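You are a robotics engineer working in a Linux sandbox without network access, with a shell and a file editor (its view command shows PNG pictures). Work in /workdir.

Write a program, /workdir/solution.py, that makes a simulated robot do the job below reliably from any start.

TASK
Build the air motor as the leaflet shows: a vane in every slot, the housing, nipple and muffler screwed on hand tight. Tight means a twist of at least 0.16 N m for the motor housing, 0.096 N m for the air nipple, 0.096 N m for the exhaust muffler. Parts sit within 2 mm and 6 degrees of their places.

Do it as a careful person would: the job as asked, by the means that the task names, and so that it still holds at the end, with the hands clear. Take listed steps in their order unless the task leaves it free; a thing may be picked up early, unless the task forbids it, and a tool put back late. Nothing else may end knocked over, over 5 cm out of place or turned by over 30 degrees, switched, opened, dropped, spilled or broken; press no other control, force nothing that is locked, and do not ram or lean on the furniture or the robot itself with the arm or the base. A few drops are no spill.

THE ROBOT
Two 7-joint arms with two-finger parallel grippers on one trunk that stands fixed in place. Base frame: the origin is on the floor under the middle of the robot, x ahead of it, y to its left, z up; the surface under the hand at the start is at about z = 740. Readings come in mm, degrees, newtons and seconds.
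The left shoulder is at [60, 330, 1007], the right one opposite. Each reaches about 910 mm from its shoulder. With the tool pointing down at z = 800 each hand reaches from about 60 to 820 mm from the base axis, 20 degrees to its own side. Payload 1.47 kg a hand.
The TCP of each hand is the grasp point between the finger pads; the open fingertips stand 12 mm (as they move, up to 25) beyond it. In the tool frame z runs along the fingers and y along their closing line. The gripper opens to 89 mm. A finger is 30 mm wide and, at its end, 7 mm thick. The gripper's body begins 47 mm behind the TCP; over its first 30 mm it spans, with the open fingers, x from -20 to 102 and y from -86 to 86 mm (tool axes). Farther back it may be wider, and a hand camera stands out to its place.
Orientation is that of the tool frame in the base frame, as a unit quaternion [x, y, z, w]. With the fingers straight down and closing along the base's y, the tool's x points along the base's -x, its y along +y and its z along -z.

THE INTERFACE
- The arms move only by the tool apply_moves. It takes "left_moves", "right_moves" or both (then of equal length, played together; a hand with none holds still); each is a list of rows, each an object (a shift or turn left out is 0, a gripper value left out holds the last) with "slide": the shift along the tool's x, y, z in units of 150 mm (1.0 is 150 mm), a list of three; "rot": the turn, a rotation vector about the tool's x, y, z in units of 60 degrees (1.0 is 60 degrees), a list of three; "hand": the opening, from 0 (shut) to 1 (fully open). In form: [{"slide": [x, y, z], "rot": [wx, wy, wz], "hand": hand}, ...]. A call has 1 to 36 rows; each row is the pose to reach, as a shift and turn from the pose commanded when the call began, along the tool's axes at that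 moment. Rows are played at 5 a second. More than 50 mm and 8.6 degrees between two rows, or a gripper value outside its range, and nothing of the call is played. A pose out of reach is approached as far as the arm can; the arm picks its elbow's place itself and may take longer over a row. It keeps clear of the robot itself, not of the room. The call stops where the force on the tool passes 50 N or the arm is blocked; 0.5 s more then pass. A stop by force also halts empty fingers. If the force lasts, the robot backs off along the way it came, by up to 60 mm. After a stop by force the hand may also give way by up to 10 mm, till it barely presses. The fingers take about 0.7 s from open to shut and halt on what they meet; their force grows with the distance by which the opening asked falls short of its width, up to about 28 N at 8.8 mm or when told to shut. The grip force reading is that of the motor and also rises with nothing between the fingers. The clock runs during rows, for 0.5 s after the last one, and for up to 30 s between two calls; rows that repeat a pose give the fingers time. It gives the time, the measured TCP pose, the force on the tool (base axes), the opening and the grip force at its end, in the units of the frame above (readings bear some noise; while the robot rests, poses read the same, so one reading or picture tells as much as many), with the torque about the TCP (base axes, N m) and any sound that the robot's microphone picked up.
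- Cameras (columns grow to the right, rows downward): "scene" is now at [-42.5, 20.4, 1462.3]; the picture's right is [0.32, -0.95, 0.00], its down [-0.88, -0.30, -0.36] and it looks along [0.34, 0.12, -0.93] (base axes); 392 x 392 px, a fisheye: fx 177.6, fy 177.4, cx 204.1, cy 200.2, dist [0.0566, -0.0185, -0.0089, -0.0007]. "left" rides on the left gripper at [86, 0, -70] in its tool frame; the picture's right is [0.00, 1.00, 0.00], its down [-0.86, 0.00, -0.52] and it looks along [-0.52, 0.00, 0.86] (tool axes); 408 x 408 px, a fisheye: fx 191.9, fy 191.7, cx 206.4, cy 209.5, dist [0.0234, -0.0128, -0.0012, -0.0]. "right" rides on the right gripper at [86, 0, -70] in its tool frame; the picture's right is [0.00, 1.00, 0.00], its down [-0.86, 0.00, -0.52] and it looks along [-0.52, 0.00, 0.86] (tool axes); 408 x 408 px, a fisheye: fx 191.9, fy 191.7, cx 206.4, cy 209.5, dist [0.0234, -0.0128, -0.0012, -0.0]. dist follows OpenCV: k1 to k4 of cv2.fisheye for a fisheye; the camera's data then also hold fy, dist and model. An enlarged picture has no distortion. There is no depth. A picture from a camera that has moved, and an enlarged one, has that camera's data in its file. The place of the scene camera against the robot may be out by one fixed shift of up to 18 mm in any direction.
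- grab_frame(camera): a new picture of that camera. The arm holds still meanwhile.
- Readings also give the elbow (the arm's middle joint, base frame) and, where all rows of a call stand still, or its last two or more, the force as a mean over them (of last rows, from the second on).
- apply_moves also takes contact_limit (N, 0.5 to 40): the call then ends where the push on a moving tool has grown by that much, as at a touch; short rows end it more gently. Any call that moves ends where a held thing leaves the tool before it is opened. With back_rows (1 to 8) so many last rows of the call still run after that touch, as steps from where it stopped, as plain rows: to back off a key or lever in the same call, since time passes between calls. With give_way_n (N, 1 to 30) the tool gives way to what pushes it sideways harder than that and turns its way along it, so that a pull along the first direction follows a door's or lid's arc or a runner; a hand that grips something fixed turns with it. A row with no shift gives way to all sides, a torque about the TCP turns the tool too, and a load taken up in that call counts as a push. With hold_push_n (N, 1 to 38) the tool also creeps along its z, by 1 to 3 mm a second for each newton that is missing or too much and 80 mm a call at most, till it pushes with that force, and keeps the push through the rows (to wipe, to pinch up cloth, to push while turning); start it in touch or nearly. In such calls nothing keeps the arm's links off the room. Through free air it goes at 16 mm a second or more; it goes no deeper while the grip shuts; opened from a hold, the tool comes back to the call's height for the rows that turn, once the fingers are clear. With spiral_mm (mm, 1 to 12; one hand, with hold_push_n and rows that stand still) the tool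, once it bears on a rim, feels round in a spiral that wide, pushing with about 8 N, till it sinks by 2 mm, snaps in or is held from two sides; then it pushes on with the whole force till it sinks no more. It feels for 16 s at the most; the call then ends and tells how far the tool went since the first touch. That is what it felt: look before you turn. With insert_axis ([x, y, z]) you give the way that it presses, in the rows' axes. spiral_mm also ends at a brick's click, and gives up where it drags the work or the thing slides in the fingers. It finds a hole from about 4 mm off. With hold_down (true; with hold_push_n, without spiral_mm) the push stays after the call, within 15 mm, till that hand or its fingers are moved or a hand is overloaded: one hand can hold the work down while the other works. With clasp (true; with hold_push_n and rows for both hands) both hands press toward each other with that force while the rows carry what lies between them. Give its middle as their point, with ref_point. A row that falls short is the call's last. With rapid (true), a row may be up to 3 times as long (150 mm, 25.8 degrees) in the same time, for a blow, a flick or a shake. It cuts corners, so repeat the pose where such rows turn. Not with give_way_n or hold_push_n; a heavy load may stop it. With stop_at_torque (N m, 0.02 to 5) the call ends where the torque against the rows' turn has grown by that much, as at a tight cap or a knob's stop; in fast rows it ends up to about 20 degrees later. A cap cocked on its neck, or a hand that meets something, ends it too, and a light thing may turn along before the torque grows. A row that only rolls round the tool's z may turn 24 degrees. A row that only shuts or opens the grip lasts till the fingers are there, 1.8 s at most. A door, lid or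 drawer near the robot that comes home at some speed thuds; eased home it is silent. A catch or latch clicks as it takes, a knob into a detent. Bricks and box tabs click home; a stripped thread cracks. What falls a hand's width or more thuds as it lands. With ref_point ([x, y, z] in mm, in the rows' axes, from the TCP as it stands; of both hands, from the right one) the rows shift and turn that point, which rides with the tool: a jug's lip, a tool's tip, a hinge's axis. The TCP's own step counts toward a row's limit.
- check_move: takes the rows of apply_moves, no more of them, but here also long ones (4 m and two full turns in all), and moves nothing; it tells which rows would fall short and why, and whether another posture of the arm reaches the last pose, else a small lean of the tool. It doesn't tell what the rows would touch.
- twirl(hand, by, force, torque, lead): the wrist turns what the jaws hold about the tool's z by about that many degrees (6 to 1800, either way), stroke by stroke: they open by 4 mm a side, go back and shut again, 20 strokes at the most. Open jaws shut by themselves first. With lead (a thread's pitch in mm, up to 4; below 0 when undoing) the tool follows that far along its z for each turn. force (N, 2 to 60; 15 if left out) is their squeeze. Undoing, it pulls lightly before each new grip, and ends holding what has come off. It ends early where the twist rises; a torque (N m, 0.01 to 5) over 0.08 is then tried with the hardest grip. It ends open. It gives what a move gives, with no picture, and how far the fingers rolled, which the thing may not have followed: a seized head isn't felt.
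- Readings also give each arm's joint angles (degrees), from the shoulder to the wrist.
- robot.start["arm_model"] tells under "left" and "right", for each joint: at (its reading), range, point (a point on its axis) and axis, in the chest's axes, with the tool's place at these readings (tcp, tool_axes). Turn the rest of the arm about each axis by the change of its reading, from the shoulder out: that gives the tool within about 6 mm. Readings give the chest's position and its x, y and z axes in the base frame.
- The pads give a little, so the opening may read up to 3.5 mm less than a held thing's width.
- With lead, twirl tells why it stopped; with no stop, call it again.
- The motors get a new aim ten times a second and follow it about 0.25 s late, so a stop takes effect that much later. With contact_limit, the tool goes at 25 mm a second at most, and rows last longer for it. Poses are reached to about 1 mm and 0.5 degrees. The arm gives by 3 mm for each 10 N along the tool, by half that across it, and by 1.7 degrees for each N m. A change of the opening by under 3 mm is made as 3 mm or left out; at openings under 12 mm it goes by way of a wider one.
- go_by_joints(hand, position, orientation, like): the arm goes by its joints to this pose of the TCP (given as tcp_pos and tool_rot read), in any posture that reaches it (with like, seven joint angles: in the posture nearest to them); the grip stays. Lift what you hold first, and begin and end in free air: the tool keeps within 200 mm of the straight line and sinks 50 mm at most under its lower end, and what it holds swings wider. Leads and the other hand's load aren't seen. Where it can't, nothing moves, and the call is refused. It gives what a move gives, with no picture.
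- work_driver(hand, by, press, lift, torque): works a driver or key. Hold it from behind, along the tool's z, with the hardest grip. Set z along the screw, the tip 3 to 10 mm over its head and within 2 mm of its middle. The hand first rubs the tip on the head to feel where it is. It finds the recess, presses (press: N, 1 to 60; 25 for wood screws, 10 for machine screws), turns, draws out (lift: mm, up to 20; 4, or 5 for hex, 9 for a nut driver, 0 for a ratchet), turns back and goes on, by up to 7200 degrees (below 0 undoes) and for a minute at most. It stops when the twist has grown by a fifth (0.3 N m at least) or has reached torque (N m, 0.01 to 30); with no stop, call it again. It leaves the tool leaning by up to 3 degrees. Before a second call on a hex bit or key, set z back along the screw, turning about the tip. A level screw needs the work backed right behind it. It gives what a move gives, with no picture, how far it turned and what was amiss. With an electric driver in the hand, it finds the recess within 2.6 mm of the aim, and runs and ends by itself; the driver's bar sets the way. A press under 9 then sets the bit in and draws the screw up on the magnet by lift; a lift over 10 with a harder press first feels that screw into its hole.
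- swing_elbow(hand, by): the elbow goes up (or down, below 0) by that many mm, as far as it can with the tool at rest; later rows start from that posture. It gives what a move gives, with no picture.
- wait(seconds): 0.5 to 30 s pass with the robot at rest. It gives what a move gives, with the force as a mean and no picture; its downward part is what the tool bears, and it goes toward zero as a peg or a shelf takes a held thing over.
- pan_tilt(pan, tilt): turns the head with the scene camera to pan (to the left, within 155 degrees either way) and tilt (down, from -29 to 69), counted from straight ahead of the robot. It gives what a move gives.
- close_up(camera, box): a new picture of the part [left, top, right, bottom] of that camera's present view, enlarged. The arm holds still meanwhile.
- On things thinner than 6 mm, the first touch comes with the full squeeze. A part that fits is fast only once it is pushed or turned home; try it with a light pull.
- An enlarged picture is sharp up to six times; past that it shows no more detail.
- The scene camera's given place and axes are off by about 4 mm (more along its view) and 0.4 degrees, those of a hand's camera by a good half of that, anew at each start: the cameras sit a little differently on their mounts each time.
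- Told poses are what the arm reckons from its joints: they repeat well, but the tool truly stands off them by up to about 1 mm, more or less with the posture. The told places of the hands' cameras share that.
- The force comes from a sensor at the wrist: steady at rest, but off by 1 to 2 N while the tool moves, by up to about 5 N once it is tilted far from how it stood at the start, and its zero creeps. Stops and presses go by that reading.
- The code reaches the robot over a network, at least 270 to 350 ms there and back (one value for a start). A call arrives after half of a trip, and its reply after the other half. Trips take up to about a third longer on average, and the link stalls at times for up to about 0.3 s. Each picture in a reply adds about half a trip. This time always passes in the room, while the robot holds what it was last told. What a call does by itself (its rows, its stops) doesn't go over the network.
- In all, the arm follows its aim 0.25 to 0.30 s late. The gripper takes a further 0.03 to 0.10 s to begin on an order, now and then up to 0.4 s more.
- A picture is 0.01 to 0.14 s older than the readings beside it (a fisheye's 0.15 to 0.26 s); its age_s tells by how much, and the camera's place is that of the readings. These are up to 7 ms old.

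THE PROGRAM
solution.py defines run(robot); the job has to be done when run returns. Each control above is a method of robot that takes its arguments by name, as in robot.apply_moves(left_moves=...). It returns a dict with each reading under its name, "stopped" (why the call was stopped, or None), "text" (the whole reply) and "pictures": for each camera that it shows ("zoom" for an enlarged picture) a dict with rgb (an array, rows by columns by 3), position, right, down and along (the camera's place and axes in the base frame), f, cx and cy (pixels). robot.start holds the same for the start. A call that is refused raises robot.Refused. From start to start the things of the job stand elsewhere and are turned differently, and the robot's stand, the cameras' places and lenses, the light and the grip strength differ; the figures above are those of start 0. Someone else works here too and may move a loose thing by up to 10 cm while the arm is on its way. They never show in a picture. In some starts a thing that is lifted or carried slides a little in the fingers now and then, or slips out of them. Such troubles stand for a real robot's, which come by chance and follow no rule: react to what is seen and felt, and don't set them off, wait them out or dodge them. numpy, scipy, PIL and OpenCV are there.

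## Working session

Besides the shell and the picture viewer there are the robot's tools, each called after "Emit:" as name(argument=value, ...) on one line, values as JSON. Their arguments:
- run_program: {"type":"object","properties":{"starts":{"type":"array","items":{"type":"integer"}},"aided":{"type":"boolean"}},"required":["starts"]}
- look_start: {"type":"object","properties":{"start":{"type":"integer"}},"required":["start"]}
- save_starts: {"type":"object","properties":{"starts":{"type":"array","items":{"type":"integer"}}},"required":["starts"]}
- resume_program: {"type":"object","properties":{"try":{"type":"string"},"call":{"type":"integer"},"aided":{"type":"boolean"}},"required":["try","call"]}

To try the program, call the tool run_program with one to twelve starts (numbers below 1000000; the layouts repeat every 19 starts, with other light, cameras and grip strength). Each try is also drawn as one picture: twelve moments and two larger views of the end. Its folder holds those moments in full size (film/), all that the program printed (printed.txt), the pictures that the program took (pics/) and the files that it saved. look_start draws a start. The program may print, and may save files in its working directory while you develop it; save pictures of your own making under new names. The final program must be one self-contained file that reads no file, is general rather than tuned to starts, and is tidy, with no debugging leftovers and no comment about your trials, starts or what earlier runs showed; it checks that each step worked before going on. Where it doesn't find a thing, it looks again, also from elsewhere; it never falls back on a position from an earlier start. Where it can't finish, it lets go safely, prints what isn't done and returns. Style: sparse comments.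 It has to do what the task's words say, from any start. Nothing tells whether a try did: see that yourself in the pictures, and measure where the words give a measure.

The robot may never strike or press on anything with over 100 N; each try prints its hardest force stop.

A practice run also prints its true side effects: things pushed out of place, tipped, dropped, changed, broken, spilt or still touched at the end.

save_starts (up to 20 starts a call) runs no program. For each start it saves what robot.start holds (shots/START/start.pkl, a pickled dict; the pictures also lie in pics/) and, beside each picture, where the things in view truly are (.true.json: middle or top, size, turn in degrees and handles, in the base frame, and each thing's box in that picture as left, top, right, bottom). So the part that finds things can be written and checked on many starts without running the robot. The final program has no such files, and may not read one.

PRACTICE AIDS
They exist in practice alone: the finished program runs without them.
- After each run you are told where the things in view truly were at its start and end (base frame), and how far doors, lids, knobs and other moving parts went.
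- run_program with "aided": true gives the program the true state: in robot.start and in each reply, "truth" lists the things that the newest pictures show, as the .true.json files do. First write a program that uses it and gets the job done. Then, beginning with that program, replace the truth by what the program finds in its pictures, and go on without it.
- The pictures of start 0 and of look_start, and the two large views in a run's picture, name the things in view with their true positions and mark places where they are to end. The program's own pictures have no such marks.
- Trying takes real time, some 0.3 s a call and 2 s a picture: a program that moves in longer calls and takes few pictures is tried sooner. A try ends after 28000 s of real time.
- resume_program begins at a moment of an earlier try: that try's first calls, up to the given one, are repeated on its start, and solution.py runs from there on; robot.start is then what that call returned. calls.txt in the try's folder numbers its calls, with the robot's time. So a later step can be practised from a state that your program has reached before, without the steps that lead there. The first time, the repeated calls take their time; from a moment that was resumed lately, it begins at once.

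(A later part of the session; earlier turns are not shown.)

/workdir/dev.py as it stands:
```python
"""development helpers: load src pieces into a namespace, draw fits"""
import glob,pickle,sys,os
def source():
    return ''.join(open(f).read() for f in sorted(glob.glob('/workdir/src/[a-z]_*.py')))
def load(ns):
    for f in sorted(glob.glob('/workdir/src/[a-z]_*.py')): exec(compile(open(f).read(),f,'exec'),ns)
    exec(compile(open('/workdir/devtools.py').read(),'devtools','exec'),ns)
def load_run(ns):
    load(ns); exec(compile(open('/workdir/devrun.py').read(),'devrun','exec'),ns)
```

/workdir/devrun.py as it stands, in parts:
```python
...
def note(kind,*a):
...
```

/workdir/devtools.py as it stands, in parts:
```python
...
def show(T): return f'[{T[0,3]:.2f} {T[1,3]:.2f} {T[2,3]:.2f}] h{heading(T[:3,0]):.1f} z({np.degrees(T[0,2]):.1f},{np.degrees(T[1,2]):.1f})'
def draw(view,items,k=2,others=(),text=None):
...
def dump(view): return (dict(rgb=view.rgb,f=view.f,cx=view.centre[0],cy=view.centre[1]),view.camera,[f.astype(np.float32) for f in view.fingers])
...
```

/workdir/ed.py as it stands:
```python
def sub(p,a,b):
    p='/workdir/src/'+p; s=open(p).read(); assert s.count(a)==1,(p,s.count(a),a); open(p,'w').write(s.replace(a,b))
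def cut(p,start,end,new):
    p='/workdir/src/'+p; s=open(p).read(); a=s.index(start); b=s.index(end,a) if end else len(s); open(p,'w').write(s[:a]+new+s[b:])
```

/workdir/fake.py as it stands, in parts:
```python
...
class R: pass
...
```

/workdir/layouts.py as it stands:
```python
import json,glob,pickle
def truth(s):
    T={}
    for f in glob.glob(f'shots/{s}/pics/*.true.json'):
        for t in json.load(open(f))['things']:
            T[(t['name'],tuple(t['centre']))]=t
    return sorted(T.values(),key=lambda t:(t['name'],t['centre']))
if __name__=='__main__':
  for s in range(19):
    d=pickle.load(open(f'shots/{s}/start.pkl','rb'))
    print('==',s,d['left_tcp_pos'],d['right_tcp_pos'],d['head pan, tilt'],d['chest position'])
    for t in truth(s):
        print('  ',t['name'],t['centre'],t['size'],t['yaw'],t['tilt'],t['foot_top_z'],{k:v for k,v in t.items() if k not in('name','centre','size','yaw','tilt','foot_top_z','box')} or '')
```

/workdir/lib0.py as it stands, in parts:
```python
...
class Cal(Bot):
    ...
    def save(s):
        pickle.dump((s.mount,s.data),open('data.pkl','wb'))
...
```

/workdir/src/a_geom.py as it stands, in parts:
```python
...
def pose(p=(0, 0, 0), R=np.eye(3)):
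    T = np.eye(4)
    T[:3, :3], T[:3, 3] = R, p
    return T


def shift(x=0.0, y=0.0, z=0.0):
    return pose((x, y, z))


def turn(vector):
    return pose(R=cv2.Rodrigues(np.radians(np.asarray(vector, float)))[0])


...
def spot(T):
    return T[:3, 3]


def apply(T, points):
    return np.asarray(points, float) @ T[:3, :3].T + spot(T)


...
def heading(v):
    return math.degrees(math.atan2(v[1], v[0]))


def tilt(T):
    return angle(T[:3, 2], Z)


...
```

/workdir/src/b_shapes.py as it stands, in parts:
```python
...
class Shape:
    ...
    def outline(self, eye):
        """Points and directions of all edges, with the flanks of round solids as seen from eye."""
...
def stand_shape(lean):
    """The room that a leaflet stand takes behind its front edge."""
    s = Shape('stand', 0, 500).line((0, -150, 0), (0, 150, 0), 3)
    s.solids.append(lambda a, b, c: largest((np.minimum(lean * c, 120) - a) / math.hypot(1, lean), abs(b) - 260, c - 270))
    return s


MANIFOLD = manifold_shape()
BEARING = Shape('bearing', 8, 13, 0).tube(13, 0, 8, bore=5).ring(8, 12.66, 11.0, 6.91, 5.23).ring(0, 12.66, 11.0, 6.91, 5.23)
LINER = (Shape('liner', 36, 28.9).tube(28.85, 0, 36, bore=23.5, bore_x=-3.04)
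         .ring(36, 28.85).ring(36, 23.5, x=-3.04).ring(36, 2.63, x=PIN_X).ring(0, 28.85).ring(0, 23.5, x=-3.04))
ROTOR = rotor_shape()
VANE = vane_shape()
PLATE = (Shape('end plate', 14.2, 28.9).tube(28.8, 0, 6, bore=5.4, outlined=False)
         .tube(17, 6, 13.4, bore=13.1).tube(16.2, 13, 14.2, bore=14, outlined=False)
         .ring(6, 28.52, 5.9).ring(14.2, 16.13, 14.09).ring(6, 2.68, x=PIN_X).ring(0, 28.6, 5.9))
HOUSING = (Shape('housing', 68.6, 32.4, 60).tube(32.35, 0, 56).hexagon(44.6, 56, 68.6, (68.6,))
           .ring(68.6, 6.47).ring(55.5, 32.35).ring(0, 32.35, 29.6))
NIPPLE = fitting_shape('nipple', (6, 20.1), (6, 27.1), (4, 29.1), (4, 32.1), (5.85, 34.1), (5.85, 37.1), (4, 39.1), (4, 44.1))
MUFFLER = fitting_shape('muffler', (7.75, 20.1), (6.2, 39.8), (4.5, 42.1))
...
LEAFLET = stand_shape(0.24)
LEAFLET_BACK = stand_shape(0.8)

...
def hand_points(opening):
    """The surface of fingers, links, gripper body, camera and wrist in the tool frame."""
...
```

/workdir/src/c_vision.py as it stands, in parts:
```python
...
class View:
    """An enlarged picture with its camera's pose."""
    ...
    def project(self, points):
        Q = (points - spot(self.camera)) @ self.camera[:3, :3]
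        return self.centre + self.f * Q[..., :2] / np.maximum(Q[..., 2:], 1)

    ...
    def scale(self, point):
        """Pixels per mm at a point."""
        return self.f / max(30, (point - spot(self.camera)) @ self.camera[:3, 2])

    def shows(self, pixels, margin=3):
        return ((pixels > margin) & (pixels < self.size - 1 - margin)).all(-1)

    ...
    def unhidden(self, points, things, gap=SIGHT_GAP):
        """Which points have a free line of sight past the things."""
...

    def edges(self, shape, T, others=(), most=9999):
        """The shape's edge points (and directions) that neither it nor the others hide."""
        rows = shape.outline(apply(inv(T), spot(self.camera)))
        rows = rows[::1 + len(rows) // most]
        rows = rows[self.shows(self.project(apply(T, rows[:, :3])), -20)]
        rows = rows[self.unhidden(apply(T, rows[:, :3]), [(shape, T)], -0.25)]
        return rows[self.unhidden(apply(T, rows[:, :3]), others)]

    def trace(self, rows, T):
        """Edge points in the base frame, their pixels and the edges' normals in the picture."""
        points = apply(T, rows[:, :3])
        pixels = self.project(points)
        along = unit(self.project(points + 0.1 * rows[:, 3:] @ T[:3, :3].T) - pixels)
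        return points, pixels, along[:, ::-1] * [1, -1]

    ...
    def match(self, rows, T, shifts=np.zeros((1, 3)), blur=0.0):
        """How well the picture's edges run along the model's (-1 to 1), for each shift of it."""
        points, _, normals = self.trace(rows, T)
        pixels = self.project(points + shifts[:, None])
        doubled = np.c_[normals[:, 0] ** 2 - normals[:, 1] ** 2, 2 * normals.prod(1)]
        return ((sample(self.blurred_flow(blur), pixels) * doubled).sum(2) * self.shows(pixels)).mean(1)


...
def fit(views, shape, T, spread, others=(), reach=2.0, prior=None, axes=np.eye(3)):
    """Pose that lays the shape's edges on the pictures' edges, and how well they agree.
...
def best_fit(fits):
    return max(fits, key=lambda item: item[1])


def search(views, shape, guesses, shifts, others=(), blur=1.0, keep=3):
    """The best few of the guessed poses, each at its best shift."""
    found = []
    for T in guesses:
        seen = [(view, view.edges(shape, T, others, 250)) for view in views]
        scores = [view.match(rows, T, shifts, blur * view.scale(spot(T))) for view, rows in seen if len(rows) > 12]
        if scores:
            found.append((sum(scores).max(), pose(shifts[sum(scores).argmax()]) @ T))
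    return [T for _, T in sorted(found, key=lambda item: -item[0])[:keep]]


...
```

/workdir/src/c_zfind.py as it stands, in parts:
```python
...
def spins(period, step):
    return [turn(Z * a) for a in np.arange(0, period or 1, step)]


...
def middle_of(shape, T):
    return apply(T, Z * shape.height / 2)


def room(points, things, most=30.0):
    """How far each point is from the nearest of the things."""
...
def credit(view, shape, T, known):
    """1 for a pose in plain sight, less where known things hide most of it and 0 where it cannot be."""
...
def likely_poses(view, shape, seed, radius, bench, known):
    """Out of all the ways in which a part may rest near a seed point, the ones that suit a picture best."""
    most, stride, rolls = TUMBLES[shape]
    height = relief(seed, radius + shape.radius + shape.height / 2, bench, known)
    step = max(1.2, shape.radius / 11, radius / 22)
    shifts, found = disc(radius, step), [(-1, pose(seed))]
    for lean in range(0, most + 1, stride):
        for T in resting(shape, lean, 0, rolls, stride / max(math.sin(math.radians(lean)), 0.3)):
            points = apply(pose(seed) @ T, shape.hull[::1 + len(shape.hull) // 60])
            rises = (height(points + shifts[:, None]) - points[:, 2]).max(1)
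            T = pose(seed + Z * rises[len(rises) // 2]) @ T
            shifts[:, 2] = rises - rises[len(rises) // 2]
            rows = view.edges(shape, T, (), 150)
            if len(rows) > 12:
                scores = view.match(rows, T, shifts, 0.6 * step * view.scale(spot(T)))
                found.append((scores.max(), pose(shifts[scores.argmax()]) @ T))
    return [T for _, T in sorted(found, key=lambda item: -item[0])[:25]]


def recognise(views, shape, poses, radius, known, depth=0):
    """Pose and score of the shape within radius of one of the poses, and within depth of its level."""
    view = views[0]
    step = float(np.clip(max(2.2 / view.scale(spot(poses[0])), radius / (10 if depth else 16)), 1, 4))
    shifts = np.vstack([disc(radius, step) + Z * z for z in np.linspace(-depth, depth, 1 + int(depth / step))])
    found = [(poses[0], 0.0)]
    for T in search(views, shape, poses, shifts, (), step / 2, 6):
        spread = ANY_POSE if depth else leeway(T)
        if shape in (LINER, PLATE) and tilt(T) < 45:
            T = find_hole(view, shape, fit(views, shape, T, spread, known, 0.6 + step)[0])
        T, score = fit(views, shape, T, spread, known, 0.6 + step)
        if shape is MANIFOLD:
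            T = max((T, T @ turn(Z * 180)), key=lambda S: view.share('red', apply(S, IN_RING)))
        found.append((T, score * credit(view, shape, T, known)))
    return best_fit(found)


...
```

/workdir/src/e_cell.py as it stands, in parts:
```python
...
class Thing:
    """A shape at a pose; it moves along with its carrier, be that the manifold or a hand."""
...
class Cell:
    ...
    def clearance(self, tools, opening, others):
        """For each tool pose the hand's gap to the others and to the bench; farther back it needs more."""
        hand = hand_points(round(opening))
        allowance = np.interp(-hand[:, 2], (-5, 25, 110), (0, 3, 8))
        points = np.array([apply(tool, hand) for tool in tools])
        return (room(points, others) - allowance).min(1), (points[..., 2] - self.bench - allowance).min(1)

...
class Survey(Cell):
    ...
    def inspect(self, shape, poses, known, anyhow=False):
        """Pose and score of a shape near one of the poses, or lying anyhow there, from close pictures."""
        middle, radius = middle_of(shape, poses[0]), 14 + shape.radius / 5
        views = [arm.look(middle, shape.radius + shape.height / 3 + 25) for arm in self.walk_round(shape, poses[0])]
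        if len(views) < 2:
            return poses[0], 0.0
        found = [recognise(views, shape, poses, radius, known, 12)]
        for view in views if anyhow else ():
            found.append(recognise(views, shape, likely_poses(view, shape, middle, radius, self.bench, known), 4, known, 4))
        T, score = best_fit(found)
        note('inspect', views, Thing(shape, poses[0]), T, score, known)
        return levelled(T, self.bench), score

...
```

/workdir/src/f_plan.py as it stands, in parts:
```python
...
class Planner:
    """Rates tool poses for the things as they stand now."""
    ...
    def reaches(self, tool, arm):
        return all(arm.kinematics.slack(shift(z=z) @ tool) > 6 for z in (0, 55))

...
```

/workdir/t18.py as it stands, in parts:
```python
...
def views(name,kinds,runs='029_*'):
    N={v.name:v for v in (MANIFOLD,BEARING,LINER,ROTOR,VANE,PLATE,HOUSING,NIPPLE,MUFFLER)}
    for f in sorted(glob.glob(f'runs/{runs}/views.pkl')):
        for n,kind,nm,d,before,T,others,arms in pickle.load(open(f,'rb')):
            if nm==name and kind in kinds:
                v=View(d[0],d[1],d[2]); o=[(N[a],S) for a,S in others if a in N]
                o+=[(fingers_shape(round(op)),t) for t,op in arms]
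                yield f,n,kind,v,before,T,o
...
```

View /workdir/pics/v.png

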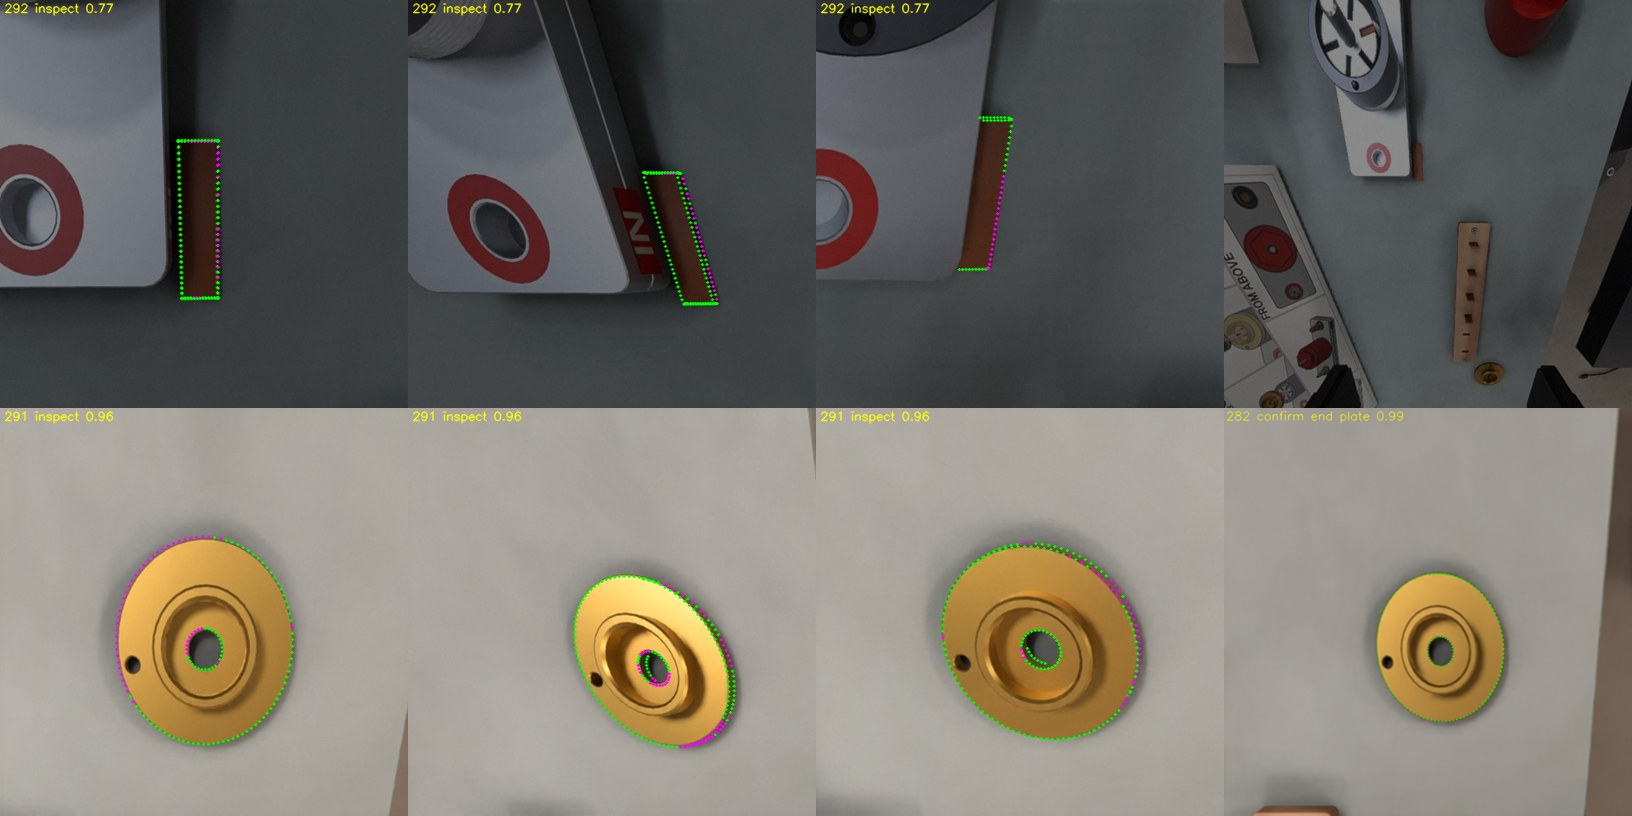

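```bash
cd /workdir && for f in runs/0{2[3-9],3?}_*/log.txt; do grep -n -B3 "STOP.*left the tool" $f | grep -E "STOP|plan|grip|held|align|lower" | tail -2 | cut -c1-95 | sed "s|^|$(dirname $f | cut -c6-) |"; done; echo; grep -H "TROUBLE" runs/0{29,32}_*/log.txt | sed 's/runs.//; s/.log.txt:\[[0-9 s]*\]//' | cut -c1-100 | uniq -c | head -70
```

```text
023_start27 291-[541 861s] grip off [0.76 0.17 1.25] [-0.4 -0.2  0.3] F [0.3 0.2 0.8] 10.4 
023_start27 292:[543 862s] STOP stopped in row 24 (left hand): the held thing left the tool; the commanded 
026_start38 37-[97 178s] grip off [-0.29  0.08  0.12] [0.1 0.3 0.1] F [0.4 0.1 0.8] 57.4 
026_start38 38:[99 180s] STOP stopped in row 18 (left hand): the held thing left the tool; the commanded po
027_start16 26-[77 131s] held bearing 0.94 [530.75 -133.07 764.37] h-0.1 z(0.0,-0.4) d [ 0.12 -0.01 -0.3 ] 
027_start16 28:[84 140s] STOP stopped in row 1 (right hand): the held thing left the tool; the commanded po
028_start17 49-[121 184s] grip 10.5 14.7 [-0.1   0.14  0.29] [ 0.2  0.  -0.2] None
028_start17 50:[122 184s] STOP stopped in row 2 (left hand): the held thing left the tool; the commanded po
028_start55 25-[67 114s] grip 10.4 22.7 [-0.27 -0.69 -1.01] [-1.9  0.7  5.5] None
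028_start55 26:[68 114s] STOP stopped in row 4 (left hand): the held thing left the tool; the commanded pos
028_start74 33-[83 142s] grip 10.5 7.8 [ 0.28 -0.46 -0.11] [-1.1 -0.3  3.7] None
028_start74 34:[84 142s] STOP stopped in row 4 (left hand): the held thing left the tool; the commanded pos
029_start41 172-[276 610s] grip off [-0.13 -0.22 -0.04] [ 0.   0.3 -0.1] F [-0.3 -0.1 -0.3] 3.2 
029_start41 174:[278 612s] STOP stopped in row 34 (right hand): the held thing left the tool; the commanded
029_start43 332-[535 1004s] grip off [-0.34 -0.22 -0.14] [-0.  -0.1 -0.1] F [3.8 2.3 0.9] 15.1 
029_start43 334:[537 1006s] STOP stopped in row 12 (right hand): the held thing left the tool; the commande
032_start46 324-[517 936s] lower off [-0.59 -0.65  4.26] [ 0.  -0.4 -0.3] F [-0.8 -2.4  2.4] 20.13 stopped 
032_start46 325:[518 936s] STOP stopped in row 3 (right hand): the held thing left the tool; the commanded 
032_start50 185-[246 469s] grip off [0.49 0.01 0.19] [-0.1  0.1 -0.3] F [0.3 1.6 0.5] 33.9 
032_start50 186:[248 471s] STOP stopped in row 23 (left hand): the held thing left the tool; the commanded 
032_start52 134-[276 766s] grip off [ 0.36 -0.09 -0.64] [ 0.  -0.2  0.1] F [1.  0.1 0.8] 2.8 
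032_start52 135:[277 766s] STOP stopped in row 4 (left hand): the held thing left the tool; the commanded p
032_start67 210-[317 604s] grip off [ 0.17 -0.16  0.15] [-0.   0.  -0.3] F [-0.1  0.5 -0.6] 58.1 
032_start67 212:[319 606s] STOP stopped in row 36 (left hand): the held thing left the tool; the commanded 

      2 029_start39 TROUBLE the vane is not in the fingers as it was
      1 029_start39 TROUBLE no hand can bring the vane to its place
      3 029_start39 TROUBLE the vane is not in the fingers as it was
      1 029_start40 TROUBLE the bearing does not go in
      1 029_start41 TROUBLE the left arm stopped on its way: stopped in row 4 (left hand): the held thing le
      2 029_start41 TROUBLE the fingers missed the vane
      1 029_start41 TROUBLE the right arm stopped on its way: stopped in row 34 (right hand): the held thing
      2 029_start41 TROUBLE no hand can bring the vane to its place
      2 029_start41 TROUBLE the fingers missed the vane
      2 029_start41 TROUBLE no hand can bring the vane to its place
      2 029_start41 TROUBLE the fingers missed the vane
      2 029_start41 TROUBLE no hand can bring the vane to its place
      1 029_start42 TROUBLE the end plate is not where it was
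      1 029_start43 TROUBLE the right arm stopped on its way: stopped in row 9 (right hand): the held thing 
      1 029_start43 TROUBLE the right arm stopped on its way: stopped in row 12 (right hand): the held thing
      1 029_start44 TROUBLE the vane does not go in
      1 029_start45 TROUBLE the bearing is not on its seat
      2 029_start45 TROUBLE the bearing is not to be seen
      6 029_start48 TROUBLE the fingers came down on something
      1 029_start48 TROUBLE the left arm fell short of its aim
      1 029_start48 TROUBLE the bearing is not on its seat
      2 029_start48 TROUBLE the bearing is not to be seen
      1 032_start46 TROUBLE the right arm stopped on its way: stopped in row 3 (right hand): the held thing 
      1 032_start49 TROUBLE the nipple is not where it was
      1 032_start50 TROUBLE the left arm stopped on its way: stopped in row 23 (left hand): the held thing l
      1 032_start50 TROUBLE the right arm fell short of its aim
      1 032_start51 TROUBLE the left arm fell short of its aim
      1 032_start52 TROUBLE the left arm stopped on its way: stopped in row 4 (left hand): the held thing le
      1 032_start52 TROUBLE the fingers missed the vane
      1 032_start52 TROUBLE the vane is not where it was
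      1 032_start52 TROUBLE the left arm stopped on its way: stopped in row 4 (left hand): the held thing le
      8 032_start52 TROUBLE no hand can get at the vane
      1 032_start52 TROUBLE the vane is not where it was
      5 032_start52 TROUBLE no hand can get at the vane
      1 032_start53 TROUBLE the rotor is not where it was
      1 032_start53 TROUBLE the right arm fell short of its aim
      1 032_start53 TROUBLE the manifold is not where it was
      3 032_start53 TROUBLE the rotor does not go in
      4 032_start53 TROUBLE the manifold is not where it was
      1 032_start53 TROUBLE the rotor does not go in
      1 032_start53 TROUBLE the manifold is not where it was
      1 032_start67 TROUBLE the left arm stopped on its way: stopped in row 4 (left hand): the held thing le
      4 032_start67 TROUBLE the end plate has moved
      1 032_start67 TROUBLE the left arm stopped on its way: stopped in row 36 (left hand): the held thing l
      6 032_start67 TROUBLE the end plate has moved
```

```bash
cd /workdir && cat t8.py par.sh fake.py t17.py | head -120
```

```text
from fake import *
import sys,time
def pitch_of(T): return np.degrees(np.arcsin(-T[2,0]))
class Dry(Job):
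    o=''
    def seize(s,part,arm,grasp): s.o+=f' SLIDE {arm.side[0]}'; raise StopIteration
    def pick(s,part,plan):
        a,b=plan.start@plan.grasp.tool,plan.goal@plan.grasp.tool; s.last=plan
        s.o+=f' {part.shape.name[:3]} {plan.arm.side[0]}{yaw_of(a):.0f}>{yaw_of(b):.0f}/{pitch_of(b):.0f}'+('*' if plan.grasp.cost>=12 else '')
    def drag(s,part):
        arm,tool,step=s.drag_plan(part); s.o+=f' DRAG {arm.side[0]} {show(tool)} {step}'; part.put(pose(step)@part.frame)
    def find_again(s,part): part.lost=False
    def set_down(s,arm,part,T): part.put(T); s.o+=' =>'
if __name__=='__main__':
  for s in map(int,sys.argv[1:]):
    c=cell_of(s,Dry); M=c.the(MANIFOLD); t=time.time()
    try: c.place_manifold()
    except StopIteration:
        import traceback; L=sys.exc_info()[2].tb_next.tb_frame.f_locals; c.o+=str(L['step']); M.put(L['goal'])
    vanes=c.all(VANE)
    for name,f,*a in list(c.steps())[1:]:
        if not a: a=[vanes.pop(),VANE_WAY]
        part,*way=a
        if way:
            base,places=c.places(part,way[0])
            try:
                c.fetch(part,[(base.frame@p,k) for p,k in places]); P=inv(base.frame)@c.last.goal
            except Trouble as e: c.o+=f" {part.shape.name[:3]} NONE({e})"; P=places[0][0]
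            P=P.copy(); P[2,3]=way[0].seat; part.put(base.frame@P,base)
        else:
            p=c.stroke_plan(Planner(c,part),M.frame,THREADS[part.shape]); c.o+=f' [{p[0].side[0]}{p[2]}]' if p else ' [NONE]'
            part.local[2,3]=THREADS[part.shape].seat
    print(f'{s}:',c.o,f'{time.time()-t:.0f}s',flush=True)
#!/bin/bash
export OMP_NUM_THREADS=1 OPENBLAS_NUM_THREADS=1
python3 $1 0 1 2 3 4 5 6 7 8 > /tmp/a.txt 2>&1 &
python3 $1 9 10 11 12 13 14 15 16 17 18 > /tmp/b.txt 2>&1; wait; cat /tmp/a.txt /tmp/b.txt
"""offline cell built from the truth"""
import dev; dev.load(globals())
from layouts import truth
LAY={0:(670,-20),1:(520,-70),2:(620,-20),3:(720,-70),4:(570,130),5:(570,130),6:(570,30),7:(620,130),8:(520,30),9:(620,-70),10:(670,130),11:(570,80),12:(520,-20),13:(620,30),14:(520,80),16:(520,80),15:(620,80),17:(620,-20),18:(670,80)}
ST=dict(enumerate([(150,1),(76,3),(120,-10),(148,2),(82,-8),(69,6),(136,-16),(138,-1),(102,6),(152,-10),(124,1),(144,3),(121,-7),(101,-10),(94,8),(146,-2),(96,8),(85,0),(138,-6)]))
class R: pass
def cell_of(s,cls=None):
    r=R(); r.start=pickle.load(open(f'/workdir/shots/{s}/start.pkl','rb')); c=(cls or Cell)(r); x,y=LAY[s]
    c.centre=np.array([x,y,740.]); c.things=[Thing(MANIFOLD,shift(x,y,740)@turn(Z*90)),Thing(LEAFLET,shift(x+ST[s][0],y+240,740)@turn(Z*ST[s][1])),Thing(LEAFLET_BACK,shift(x+106,y-240,740))]
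    for rack,T in((VANE_RACK,shift(x-110,y+245,740)),(BEARING_RACK,shift(x+10,y-255.5,740))):
        r_=Thing(rack,T); c.things+=[r_]+[Thing(sh,T@p,r_) for sh,p in RACK_PLACES[rack]]
    N={'motor housing':HOUSING,'end plate':PLATE,'cylinder liner':LINER,'exhaust muffler':MUFFLER,'slotted rotor':ROTOR,'air nipple':NIPPLE}
    for t in truth(s):
        sh=N.get(t['name'])
        if sh and not c.all(sh):
            if t['tilt']<5: T=shift(*t['centre'][:2],740)@turn(Z*(t['yaw']+180))
            else: T=shift(*t['centre'][:2],740+(37.6 if sh is ROTOR else 8.5))@turn(Z*t['yaw'])@turn(X*t['tilt'])@shift(z=-sh.height/2)
            c.things.append(Thing(sh,T))
    return c
"""offline: random resting poses of dropped parts; is there a plan?"""
from fake import *
import sys,time
rng=np.random.default_rng(int(sys.argv[1])); name=sys.argv[2]; shape=globals()[name]; lean=float(sys.argv[3])
for it in range(int(sys.argv[4])):
    s=rng.integers(19); c=cell_of(s,Job); M=c.the(MANIFOLD); part=c.all(shape)[rng.integers(len(c.all(shape)))]
    order=[LINER,ROTOR,VANE,PLATE,HOUSING,NIPPLE,MUFFLER]
    for sh,z in ((LINER,34),(ROTOR,26.6),(PLATE,70),(HOUSING,22.6)):
        if shape is not BEARING and order.index(sh)<order.index(shape): c.the(sh).put(M.frame@shift(z=z),M)
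    c.things=[t for t in c.things if t is part or t.shape is not VANE or shape is not VANE]
    a=part.middle; b=spot(M.frame)
    for _ in range(200):
        p=a+(b-a)*rng.random()+rng.normal(0,20,3); T=turn(Z*rng.uniform(0,360))@turn(X*lean)@turn(Z*(0 if shape is VANE else rng.uniform(0,360)))
        T=shift(*(p-middle_of(shape,T))[:2],740-apply(T,shape.hull)[:,2].min())@T
        for z in (0,15,16.5,22):
            S=shift(z=z)@T; o=c.others(part)
            if room(apply(S,shape.hull),o).min()>-0.1 and (z==0 or room(middle_of(shape,S)[None]*[1,1,0]+Z*(740+z-1),o)[0]<0): break
        else: continue
        break
    part.put(S); t=time.time(); P=Planner(c,part)
    plan=c.relay(part,P,[(M.frame@shift(z=90)@R,0) for R in spins(360,60)])
    gap=room(apply(S,shape.hull)+Z*2,c.others(part)).min()
    if plan and len(sys.argv)>5: continue
    print(s,name,f'h{heading(S[:3,2]):.0f}',min(c.others(part),key=lambda o:room(apply(S,shape.hull)+Z*3,[o]).min())[0].name,(part.middle-b).round(),f'gap {gap:.0f}',(plan and (plan.arm.side,f'tilt {tilt(plan.goal):.0f}',f'lean {angle((plan.start@plan.grasp.tool)[:3,2],-Z):.0f}>{angle((plan.goal@plan.grasp.tool)[:3,2],-Z):.0f}',plan.grasp.width,round(plan.grasp.cost))),f'{time.time()-t:.0f}s',flush=True)
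```

```bash
cd /workdir && cp -r src old/src_f && cat >> fake.py <<'E'
def cell_from(state):
    st=pickle.load(open('/workdir/runs/'+state,'rb')); r=R(); r.start=st['start']; c=Job(r); c.centre=st['centre']
    c.things=[Thing(globals()[n],L) for n,L,_,_ in st['things']]; objs=c.things+c.arms
    for t,(_,_,k,extra) in zip(c.things,st['things']): t.carrier=objs[k] if k is not None else None; vars(t).update(extra)
    return c
E
cat > t24.py <<'E'
from fake import *
c=cell_from('032_start52/state407.pkl')
part=[t for t in c.all(VANE) if t.carrier is None][0]; print(show(part.frame))
planner, hull = Planner(c, part), apply(part.frame, part.shape.hull)
top = hull[hull[:, 2] > hull[:, 2].max() - 1.5].mean(0); print(top,hull[:,2].min())
steps = [S[:3, 0] * 35 for S in spins(360, 30)]
gaps = np.array([[room(hull + step * t, planner.others).min() for t in (0, 0.15, 0.5, 1)] for step in steps]); print(gaps)
for S, lean, spin in product(spins(360, 90), (0, 20, 35), range(0, 360, 90)):
    tool = S @ turn(Y * lean) @ aim(spin)
    hand = apply(tool, hand_points(0))
    tool = pose(top - hand[hand[:, 2] < hand[:, 2].min() + 0.3].mean(0)) @ tool
    g,f=c.clearance([shift(z=z+1) @ tool for z in (0, 7, 25, 55, 85)], 0, planner.others)
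    print(round(heading(S[:3,0])),lean,spin,g,f[0].round(1),[planner.reaches(tool,a) for a in c.arms])
E
python3 t24.py
```

```text
[479.16 130.68 739.78] h-179.1 z(-1.0,57.2)
[479.27 154.69 742.34] 738.1396063075166
[[ 1.91 -3.01 -3.59 -3.58]
 [ 1.91 -2.49 -3.19 -2.82]
 [ 1.91 -0.68 -2.9  -1.61]
 [ 1.91  1.91  1.9   3.22]
 [ 1.91  4.53 10.65 19.39]
 [ 1.91  6.45 17.06 27.36]
 [ 1.91  7.16 19.41 30.  ]
 [ 1.91  6.46 17.07 30.  ]
 [ 1.91  4.54 10.67 19.43]
 [ 1.91  1.91  1.92  1.93]
 [ 1.91 -0.67 -3.94 -3.95]
 [ 1.91 -2.49 -3.92 -3.92]]
0 0 0 [-9.51 -9.21  4.77 18.83 22.  ] 3.3 [True, True]
0 0 90 [-6.19 -2.83  6.16 21.48 22.  ] 3.3 [True, True]
0 0 180 [-9.51 -9.21  4.77 18.83 22.  ] 3.3 [True, True]
0 0 270 [-6.19 -2.83  7.17 22.   22.  ] 3.3 [True, True]
0 20 0 [-6.02 -5.21  0.51 14.28 22.  ] 3.2 [True, True]
0 20 90 [-9.12 -6.13 -3.8  10.66 22.  ] 3.3 [True, True]
0 20 180 [-6.02 -5.21  0.51 14.28 22.  ] 3.2 [True, True]
0 20 270 [-5.17 -2.5   7.17 22.   22.  ] 3.3 [True, True]
0 35 0 [-6.92 -6.93 -5.89  8.43 19.21] 3.3 [True, False]
0 35 90 [-14.94  -7.96  -3.27   4.84  22.  ] 3.3 [True, False]
0 35 180 [-6.92 -6.93 -5.89  8.43 19.21] 3.3 [True, False]
0 35 270 [-8.08 -5.41 -1.21 13.77 22.  ] 3.3 [True, False]
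90 0 0 [-6.19 -2.83  6.16 21.48 22.  ] 3.3 [True, True]
90 0 90 [-9.51 -9.21  4.77 18.83 22.  ] 3.3 [True, True]
90 0 180 [-6.19 -2.83  7.17 22.   22.  ] 3.3 [True, True]
90 0 270 [-9.51 -9.21  4.77 18.83 22.  ] 3.3 [True, True]
90 20 0 [-6.19 -1.73  7.09 22.   22.  ] 3.2 [True, True]
90 20 90 [-9.69 -8.09  7.18 22.   22.  ] 3.3 [True, True]
90 20 180 [-6.19 -1.73  7.09 22.   22.  ] 3.2 [True, True]
90 20 270 [-9.69 -8.09  7.18 22.   22.  ] 3.3 [True, True]
90 35 0 [-6.19 -1.29  7.21 22.   22.  ] 3.3 [True, False]
90 35 90 [-9.69 -7.67  7.19 22.   22.  ] 3.3 [True, False]
90 35 180 [-6.19 -1.29  7.21 22.   22.  ] 3.3 [True, False]
90 35 270 [-9.69 -7.67  7.19 22.   22.  ] 3.3 [True, False]
180 0 0 [-9.51 -9.21  4.77 18.83 22.  ] 3.3 [True, True]
180 0 90 [-6.19 -2.83  7.17 22.   22.  ] 3.3 [True, True]
180 0 180 [-9.51 -9.21  4.77 18.83 22.  ] 3.3 [True, True]
180 0 270 [-6.19 -2.83  6.16 21.48 22.  ] 3.3 [True, True]
180 20 0 [-10.95  -6.01   7.09  22.    22.  ] 3.2 [True, True]
180 20 90 [-4.48 -4.49  7.17 22.   22.  ] 3.3 [True, True]
180 20 180 [-10.95  -6.01   7.09  22.    22.  ] 3.2 [True, True]
180 20 270 [-4.48 -4.49  7.17 22.   22.  ] 3.3 [True, True]
180 35 0 [-7.67 -3.56  7.23 22.   22.  ] 3.3 [True, True]
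180 35 90 [-3.04 -3.05  7.18 22.   22.  ] 3.3 [True, True]
180 35 180 [-7.67 -3.56  7.23 22.   22.  ] 3.3 [True, True]
180 35 270 [-3.04 -3.05  7.18 22.   22.  ] 3.3 [True, False]
-90 0 0 [-6.19 -2.83  7.17 22.   22.  ] 3.3 [True, True]
-90 0 90 [-9.51 -9.21  4.77 18.83 22.  ] 3.3 [True, True]
-90 0 180 [-6.19 -2.83  6.16 21.48 22.  ] 3.3 [True, True]
-90 0 270 [-9.51 -9.21  4.77 18.83 22.  ] 3.3 [True, True]
-90 20 0 [-5.36 -1.74  7.09 22.   22.  ] 3.2 [True, True]
-90 20 90 [-9.69 -8.38 -5.14  9.75 15.82] 3.3 [True, True]
-90 20 180 [-9.59 -9.6  -4.12  5.47 20.97] 3.2 [True, True]
-90 20 270 [-9.69 -8.38 -5.14  9.75 15.82] 3.3 [True, True]
-90 35 0 [-7.59 -4.07  2.49 19.25 22.  ] 3.3 [True, True]
-90 35 90 [-10.2   -8.68  -6.76  -2.67  10.71] 3.3 [True, False]
-90 35 180 [-14.1   -9.57  -8.95  -0.13   8.89] 3.3 [True, True]
-90 35 270 [-10.2   -8.68  -7.93  -2.67  10.71] 3.3 [True, True]
```

```bash
cd /workdir && cat > t25.py <<'E'
"""scores and poses of saved 'see' views under the current source; writes pics/t25_<tag>.pkl"""
from t18 import *
import sys
out={}
for sh in (MANIFOLD,BEARING,LINER,ROTOR,VANE,PLATE,HOUSING,NIPPLE,MUFFLER):
    rows=[]
    for k,(f,n,kind,v,before,T,o) in enumerate(views(sh.name,('see','confirm'),'032_start[45][014679]')):
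        if sh in(MANIFOLD,) and k%12 or sh in(ROTOR,VANE) and k%3: continue
        S,s=fit([v],sh,T,(1,1,.3,.3,.3,3),o,1); rows.append((f,n,kind,S,s))
    out[sh.name]=rows
pickle.dump(out,open(f'pics/t25_{sys.argv[1]}.pkl','wb'))
if len(sys.argv)>2:
    old=pickle.load(open(f'pics/t25_{sys.argv[2]}.pkl','rb'))
    for k in out:
        a=np.array([r[4] for r in old[k]]); b=np.array([r[4] for r in out[k]]); d=np.array([norm(spot(p[3])-spot(q[3])) for p,q in zip(old[k],out[k])]); g=a>0.36
        print(k,len(a),'old',np.percentile(a[g],[0,10,50]),'new',np.percentile(b[g],[0,10,50]),'diff',np.percentile((b-a)[g],[0,50,100]),'shift',np.percentile(d[g],[50,100]))
E
python3 t25.py old
python3 - <<'E'
from ed import *
sub('b_shapes.py','LEAFLET_BACK = stand_shape(0.8)','LEAFLET_BACK = stand_shape(0.33)')
sub('b_shapes.py','(np.minimum(lean * c, 120) - a)','(lean * c - a)')
cut('c_vision.py','    def edges(self','    def trace(','''    def edges(self, shape, T, others=(), most=9999):
        """The shape's edge points (and directions) that nothing hides; of those that coincide, only one."""
        rows = shape.outline(apply(inv(T), spot(self.camera)))
        stride = 1 + len(rows) // most
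        rows = rows[::stride]
        rows = rows[self.shows(self.project(apply(T, rows[:, :3])), -20)]
        rows = rows[self.unhidden(apply(T, rows[:, :3]), [(shape, T)], -0.25)]
        cells = np.round(self.project(apply(T, rows[:, :3])) / (0.8 * stride * self.scale(spot(T))))
        rows = rows[np.unique(cells @ (1, 9999), return_index=True)[1]]
        return rows[self.unhidden(apply(T, rows[:, :3]), others)]

''')
E
python3 t25.py new old
```

```text
manifold 26 old [0.89 0.9  0.96] new [0.89 0.9  0.96] diff [-0.    0.    0.01] shift [0.   0.02]
bearing 24 old [0.77 0.79 0.89] new [0.77 0.8  0.9 ] diff [-0.    0.    0.02] shift [0.   0.01]
liner 26 old [0.37 0.39 0.83] new [0.37 0.39 0.84] diff [-0.    0.    0.01] shift [0.01 0.04]
rotor 45 old [0.72 0.79 0.91] new [0.72 0.78 0.92] diff [-0.01 -0.    0.01] shift [0.   0.05]
vane 25 old [0.57 0.59 0.66] new [0.61 0.63 0.69] diff [-0.02  0.02  0.14] shift [0.02 0.17]
end plate 22 old [0.72 0.81 0.9 ] new [0.72 0.81 0.9 ] diff [-0.  0.  0.] shift [0.   0.01]
housing 24 old [0.68 0.76 0.83] new [0.68 0.76 0.84] diff [-0.    0.    0.05] shift [0.01 0.02]
nipple 39 old [0.38 0.43 0.58] new [0.29 0.47 0.66] diff [-0.1   0.01  0.12] shift [0.01 0.06]
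muffler 28 old [0.55 0.6  0.67] new [0.54 0.59 0.69] diff [-0.05  0.01  0.05] shift [0.01 0.16]
```

```bash
cd /workdir && python3 - <<'E'
from ed import *
sub('c_vision.py','''        scores = [view.match(rows, T, shifts, blur * view.scale(spot(T))) for view, rows in seen if len(rows) > 12]
''','''        scores = [view.match(rows, T, shifts, blur * view.scale(spot(T))) * math.sqrt(len(rows))
                  for view, rows in seen if len(rows) > 12]
''')
sub('c_zfind.py','''                found.append((scores.max(), pose(shifts[scores.argmax()]) @ T))
    return [T for''','''                found.append((scores.max() * math.sqrt(len(rows)), pose(shifts[scores.argmax()]) @ T))
    return [T for''')
sub('c_zfind.py','''def recognise(views''','''def fullest_fit(views, shape, fits):
    """Of fits in unlike poses, the one that accounts for the most."""
    return max(fits, key=lambda item: item[1] * math.sqrt(sum(len(view.edges(shape, item[0])) for view in views)))


def recognise(views''')
sub('c_zfind.py','''credit(view, shape, T, known)))
    return best_fit(found)''','''credit(view, shape, T, known)))
    return fullest_fit(views, shape, found)''')
sub('e_cell.py','''        T, score = best_fit(found)
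        note('inspect\'''','''        T, score = fullest_fit(views, shape, found)
        note('inspect\'''')
E
cat > t26.py <<'E'
"""replay the search for lost parts on saved views"""
from t18 import *
import sys,time
N={v.name:v for v in (MANIFOLD,BEARING,LINER,ROTOR,VANE,PLATE,HOUSING,NIPPLE,MUFFLER)}
run=sys.argv[1]; want=[int(x) for x in sys.argv[2:]]; known=None
for n,kind,nm,d,before,T,others,arms in pickle.load(open(f'runs/{run}/views.pkl','rb')):
    sh=N[nm]
    if kind in('overview','inspect'): known=[(globals()[a],S) for a,S in others if a]
    if known is None or want and n not in want: continue
    t=time.time()
    if kind=='confirm':
        v=View(*d); r=26+sh.radius/2
        S,s=recognise([v],sh,likely_poses(v,sh,spot(before),r,740,known),4,known,4); V=[v]
    elif kind=='inspect':
        V=[View(*x) for x in d]; m=middle_of(sh,before); r=14+sh.radius/5
        S,s=fullest_fit(V,sh,[recognise(V,sh,[before],r,known,12)]+[recognise(V,sh,likely_poses(v,sh,m,r,740,known),4,known,4) for v in V])
    else: continue
    print(n,kind,nm,f'{s:.2f}',show(S),f'tilt {tilt(S):.0f}','| was',show(T),f'{tilt(T):.0f}',f'{time.time()-t:.1f}s',flush=True)
    Image.fromarray(np.hstack([draw(v,[(sh,S)],1,known,f'{n} {s:.2f}') for v in V])).save(f'pics/r{n}.jpg')
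E
export OMP_NUM_THREADS=1; python3 t26.py 032_start53 112 113 114 115 116 117 136 141 143 144 170 195 210 223 > /tmp/a.txt & python3 t26.py 032_start67 282 291 > /tmp/b.txt;  python3 t26.py 032_start52 229 260 270 283 292 >> /tmp/b.txt; python3 t26.py 032_start49 >> /tmp/b.txt; wait; cat /tmp/a.txt /tmp/b.txt
```

```text
112 confirm rotor 0.66 [514.22 73.06 738.61] h168.1 z(5.0,24.2) tilt 26 | was [528.31 92.19 756.55] h-71.8 z(-52.5,-21.7) 97 4.5s
113 confirm rotor 0.12 [570.40 8.06 773.91] h-94.9 z(-54.0,4.6) tilt 109 | was [570.08 7.87 775.03] h-95.0 z(-53.8,4.7) 109 4.4s
114 confirm rotor 0.39 [604.09 41.45 774.98] h-1.1 z(-1.8,-57.2) tilt 86 | was [603.66 40.66 776.19] h-0.2 z(-0.2,-57.3) 91 4.9s
115 confirm rotor 0.32 [327.33 -29.34 772.01] h89.7 z(53.5,-0.0) tilt 111 | was [330.22 -68.68 779.44] h89.9 z(53.5,0.1) 111 4.7s
116 confirm rotor 0.36 [671.33 -235.15 747.82] h114.2 z(42.8,1.6) tilt 48 | was [669.91 -236.06 749.29] h116.5 z(44.9,3.4) 52 4.7s
117 confirm rotor 0.35 [518.02 -247.33 817.69] h0.1 z(-0.1,-34.6) tilt 37 | was [518.47 -247.57 817.52] h-0.0 z(-0.0,-34.6) 37 4.8s
136 inspect rotor 0.32 [622.33 -43.11 753.03] h-177.7 z(-0.2,57.2) tilt 87 | was [609.58 42.50 781.06] h0.2 z(0.2,-57.3) 90 6.7s
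141 confirm rotor 0.73 [514.79 73.13 740.63] h167.9 z(4.2,23.8) tilt 25 | was [555.62 72.31 761.65] h-126.4 z(-48.4,29.1) 100 5.0s
143 confirm rotor 0.46 [544.08 88.01 753.65] h95.6 z(45.3,5.9) tilt 53 | was [617.68 4.84 810.33] h-165.5 z(-14.4,55.5) 90 5.1s
144 confirm rotor 0.46 [622.83 8.12 821.11] h-160.2 z(-21.9,52.7) tilt 95 | was [613.76 41.08 777.53] h0.5 z(0.5,-57.3) 91 5.0s
170 confirm rotor 0.47 [428.53 -137.39 763.61] h-88.4 z(-47.7,-0.0) tilt 56 | was [343.72 -151.66 791.24] h69.8 z(47.8,-0.1) 123 4.8s
195 confirm rotor 0.54 [513.42 71.72 737.07] h-179.1 z(3.5,24.0) tilt 25 | was [511.97 77.53 732.53] h166.4 z(4.9,16.8) 18 5.0s
210 confirm rotor 0.67 [513.87 72.18 741.35] h168.0 z(3.9,23.5) tilt 25 | was [513.84 71.81 740.44] h167.8 z(4.2,24.6) 26 4.8s
223 inspect rotor 0.73 [514.29 74.44 740.91] h168.0 z(3.6,23.1) tilt 24 | was [514.29 74.45 740.91] h168.1 z(3.6,23.1) 24 6.9s
282 confirm end plate 0.98 [483.44 192.18 735.07] h10.0 z(-0.3,-0.4) tilt 0 | was [483.47 192.25 740.98] h-0.0 z(-1.0,-2.1) 178 1.7s
291 inspect end plate 0.91 [483.49 191.56 739.51] h10.6 z(0.4,-0.5) tilt 1 | was [483.54 191.71 745.54] h-0.0 z(-0.3,-0.6) 179 5.4s
229 inspect vane 0.38 [408.48 378.34 754.48] h-1.4 z(2.0,1.6) tilt 3 | was [390.78 392.55 761.82] h82.9 z(20.5,-17.7) 28 9.4s
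260 confirm vane 0.79 [467.62 176.51 740.70] h-72.6 z(0.4,0.0) tilt 0 | was [467.62 176.44 740.96] h-72.8 z(0.4,-0.0) 0 7.9s
270 inspect vane 0.79 [468.41 175.11 739.10] h110.0 z(0.2,-0.5) tilt 1 | was [468.28 175.15 739.08] h110.6 z(0.3,-0.6) 1 9.9s
283 confirm vane 0.80 [478.93 166.97 740.77] h0.4 z(0.3,-57.2) tilt 87 | was [477.69 133.54 753.20] h-178.7 z(-2.5,55.4) 76 7.7s
292 inspect vane 0.84 [478.68 130.71 740.29] h-179.3 z(-0.7,57.3) tilt 90 | was [478.66 130.69 740.22] h-179.8 z(-0.2,57.3) 90 10.1s
42 inspect nipple 0.37 [491.53 30.10 747.14] h88.4 z(57.3,-1.6) tilt 89 | was [491.64 30.97 747.69] h84.8 z(57.1,-5.1) 90 10.3s
45 confirm nipple 0.32 [478.60 -235.19 788.12] h-3.8 z(-3.0,-57.2) tilt 91 | was [482.89 -290.57 748.27] h-101.7 z(-56.1,11.6) 89 5.5s
46 confirm nipple 0.19 [317.46 26.40 753.72] h-65.4 z(-50.7,-26.2) tilt 95 | was [314.22 25.68 748.23] h-62.0 z(-50.8,-26.5) 89 5.9s
51 confirm end plate 0.96 [632.02 251.15 735.84] h-85.3 z(-1.3,0.2) tilt 1 | was [630.29 252.13 739.97] h-83.2 z(0.0,-0.0) 0 1.8s
52 confirm liner 0.85 [371.83 310.00 737.81] h38.0 z(-0.3,-0.5) tilt 1 | was [372.99 310.02 739.96] h36.8 z(-0.0,-0.0) 0 2.5s
53 confirm nipple 0.26 [311.30 375.53 740.24] h-79.3 z(-47.3,6.8) tilt 57 | was [306.33 395.87 748.61] h-179.2 z(-0.8,57.3) 90 5.9s
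54 confirm nipple 0.27 [444.35 433.97 757.46] h65.0 z(26.4,-36.0) tilt 51 | was [477.96 432.05 748.50] h0.0 z(0.0,-57.3) 90 5.7s
55 confirm nipple 0.21 [358.89 315.52 762.98] h37.4 z(33.2,-41.0) tilt 113 | was [365.30 319.13 748.89] h165.9 z(13.3,55.7) 91 5.9s
59 confirm nipple 0.55 [492.46 30.45 744.86] h86.6 z(57.1,-3.4) tilt 87 | was [492.09 30.89 748.36] h86.7 z(57.2,-3.3) 90 5.9s
395 confirm nipple 0.43 [491.56 31.15 749.12] h85.2 z(57.1,-4.8) tilt 88 | was [490.23 34.68 736.65] h93.4 z(7.4,-3.1) 8 5.8s
396 confirm nipple 0.38 [491.30 28.62 747.98] h82.8 z(56.7,-8.3) tilt 88 | was [492.36 27.01 743.61] h92.7 z(56.9,-1.0) 84 5.7s
397 confirm nipple 0.33 [547.16 82.32 832.85] h-94.4 z(-55.6,4.2) tilt 103 | was [533.89 86.71 806.95] h-56.8 z(-7.8,-5.0) 9 5.9s
398 confirm nipple 0.33 [461.11 226.18 767.62] h-6.5 z(6.2,-50.0) tilt 119 | was [468.42 203.51 738.11] h-16.0 z(-8.5,-27.4) 30 6.3s
407 inspect nipple 0.19 [563.35 88.81 851.48] h-87.2 z(-47.2,-17.1) tilt 119 | was [526.41 108.68 737.72] h2.9 z(-0.7,-15.5) 16 10.6s
416 inspect nipple 0.52 [520.59 28.68 748.12] h-94.3 z(-57.1,4.3) tilt 90 | was [520.61 28.66 748.20] h-94.3 z(-57.1,4.3) 90 10.1s
```

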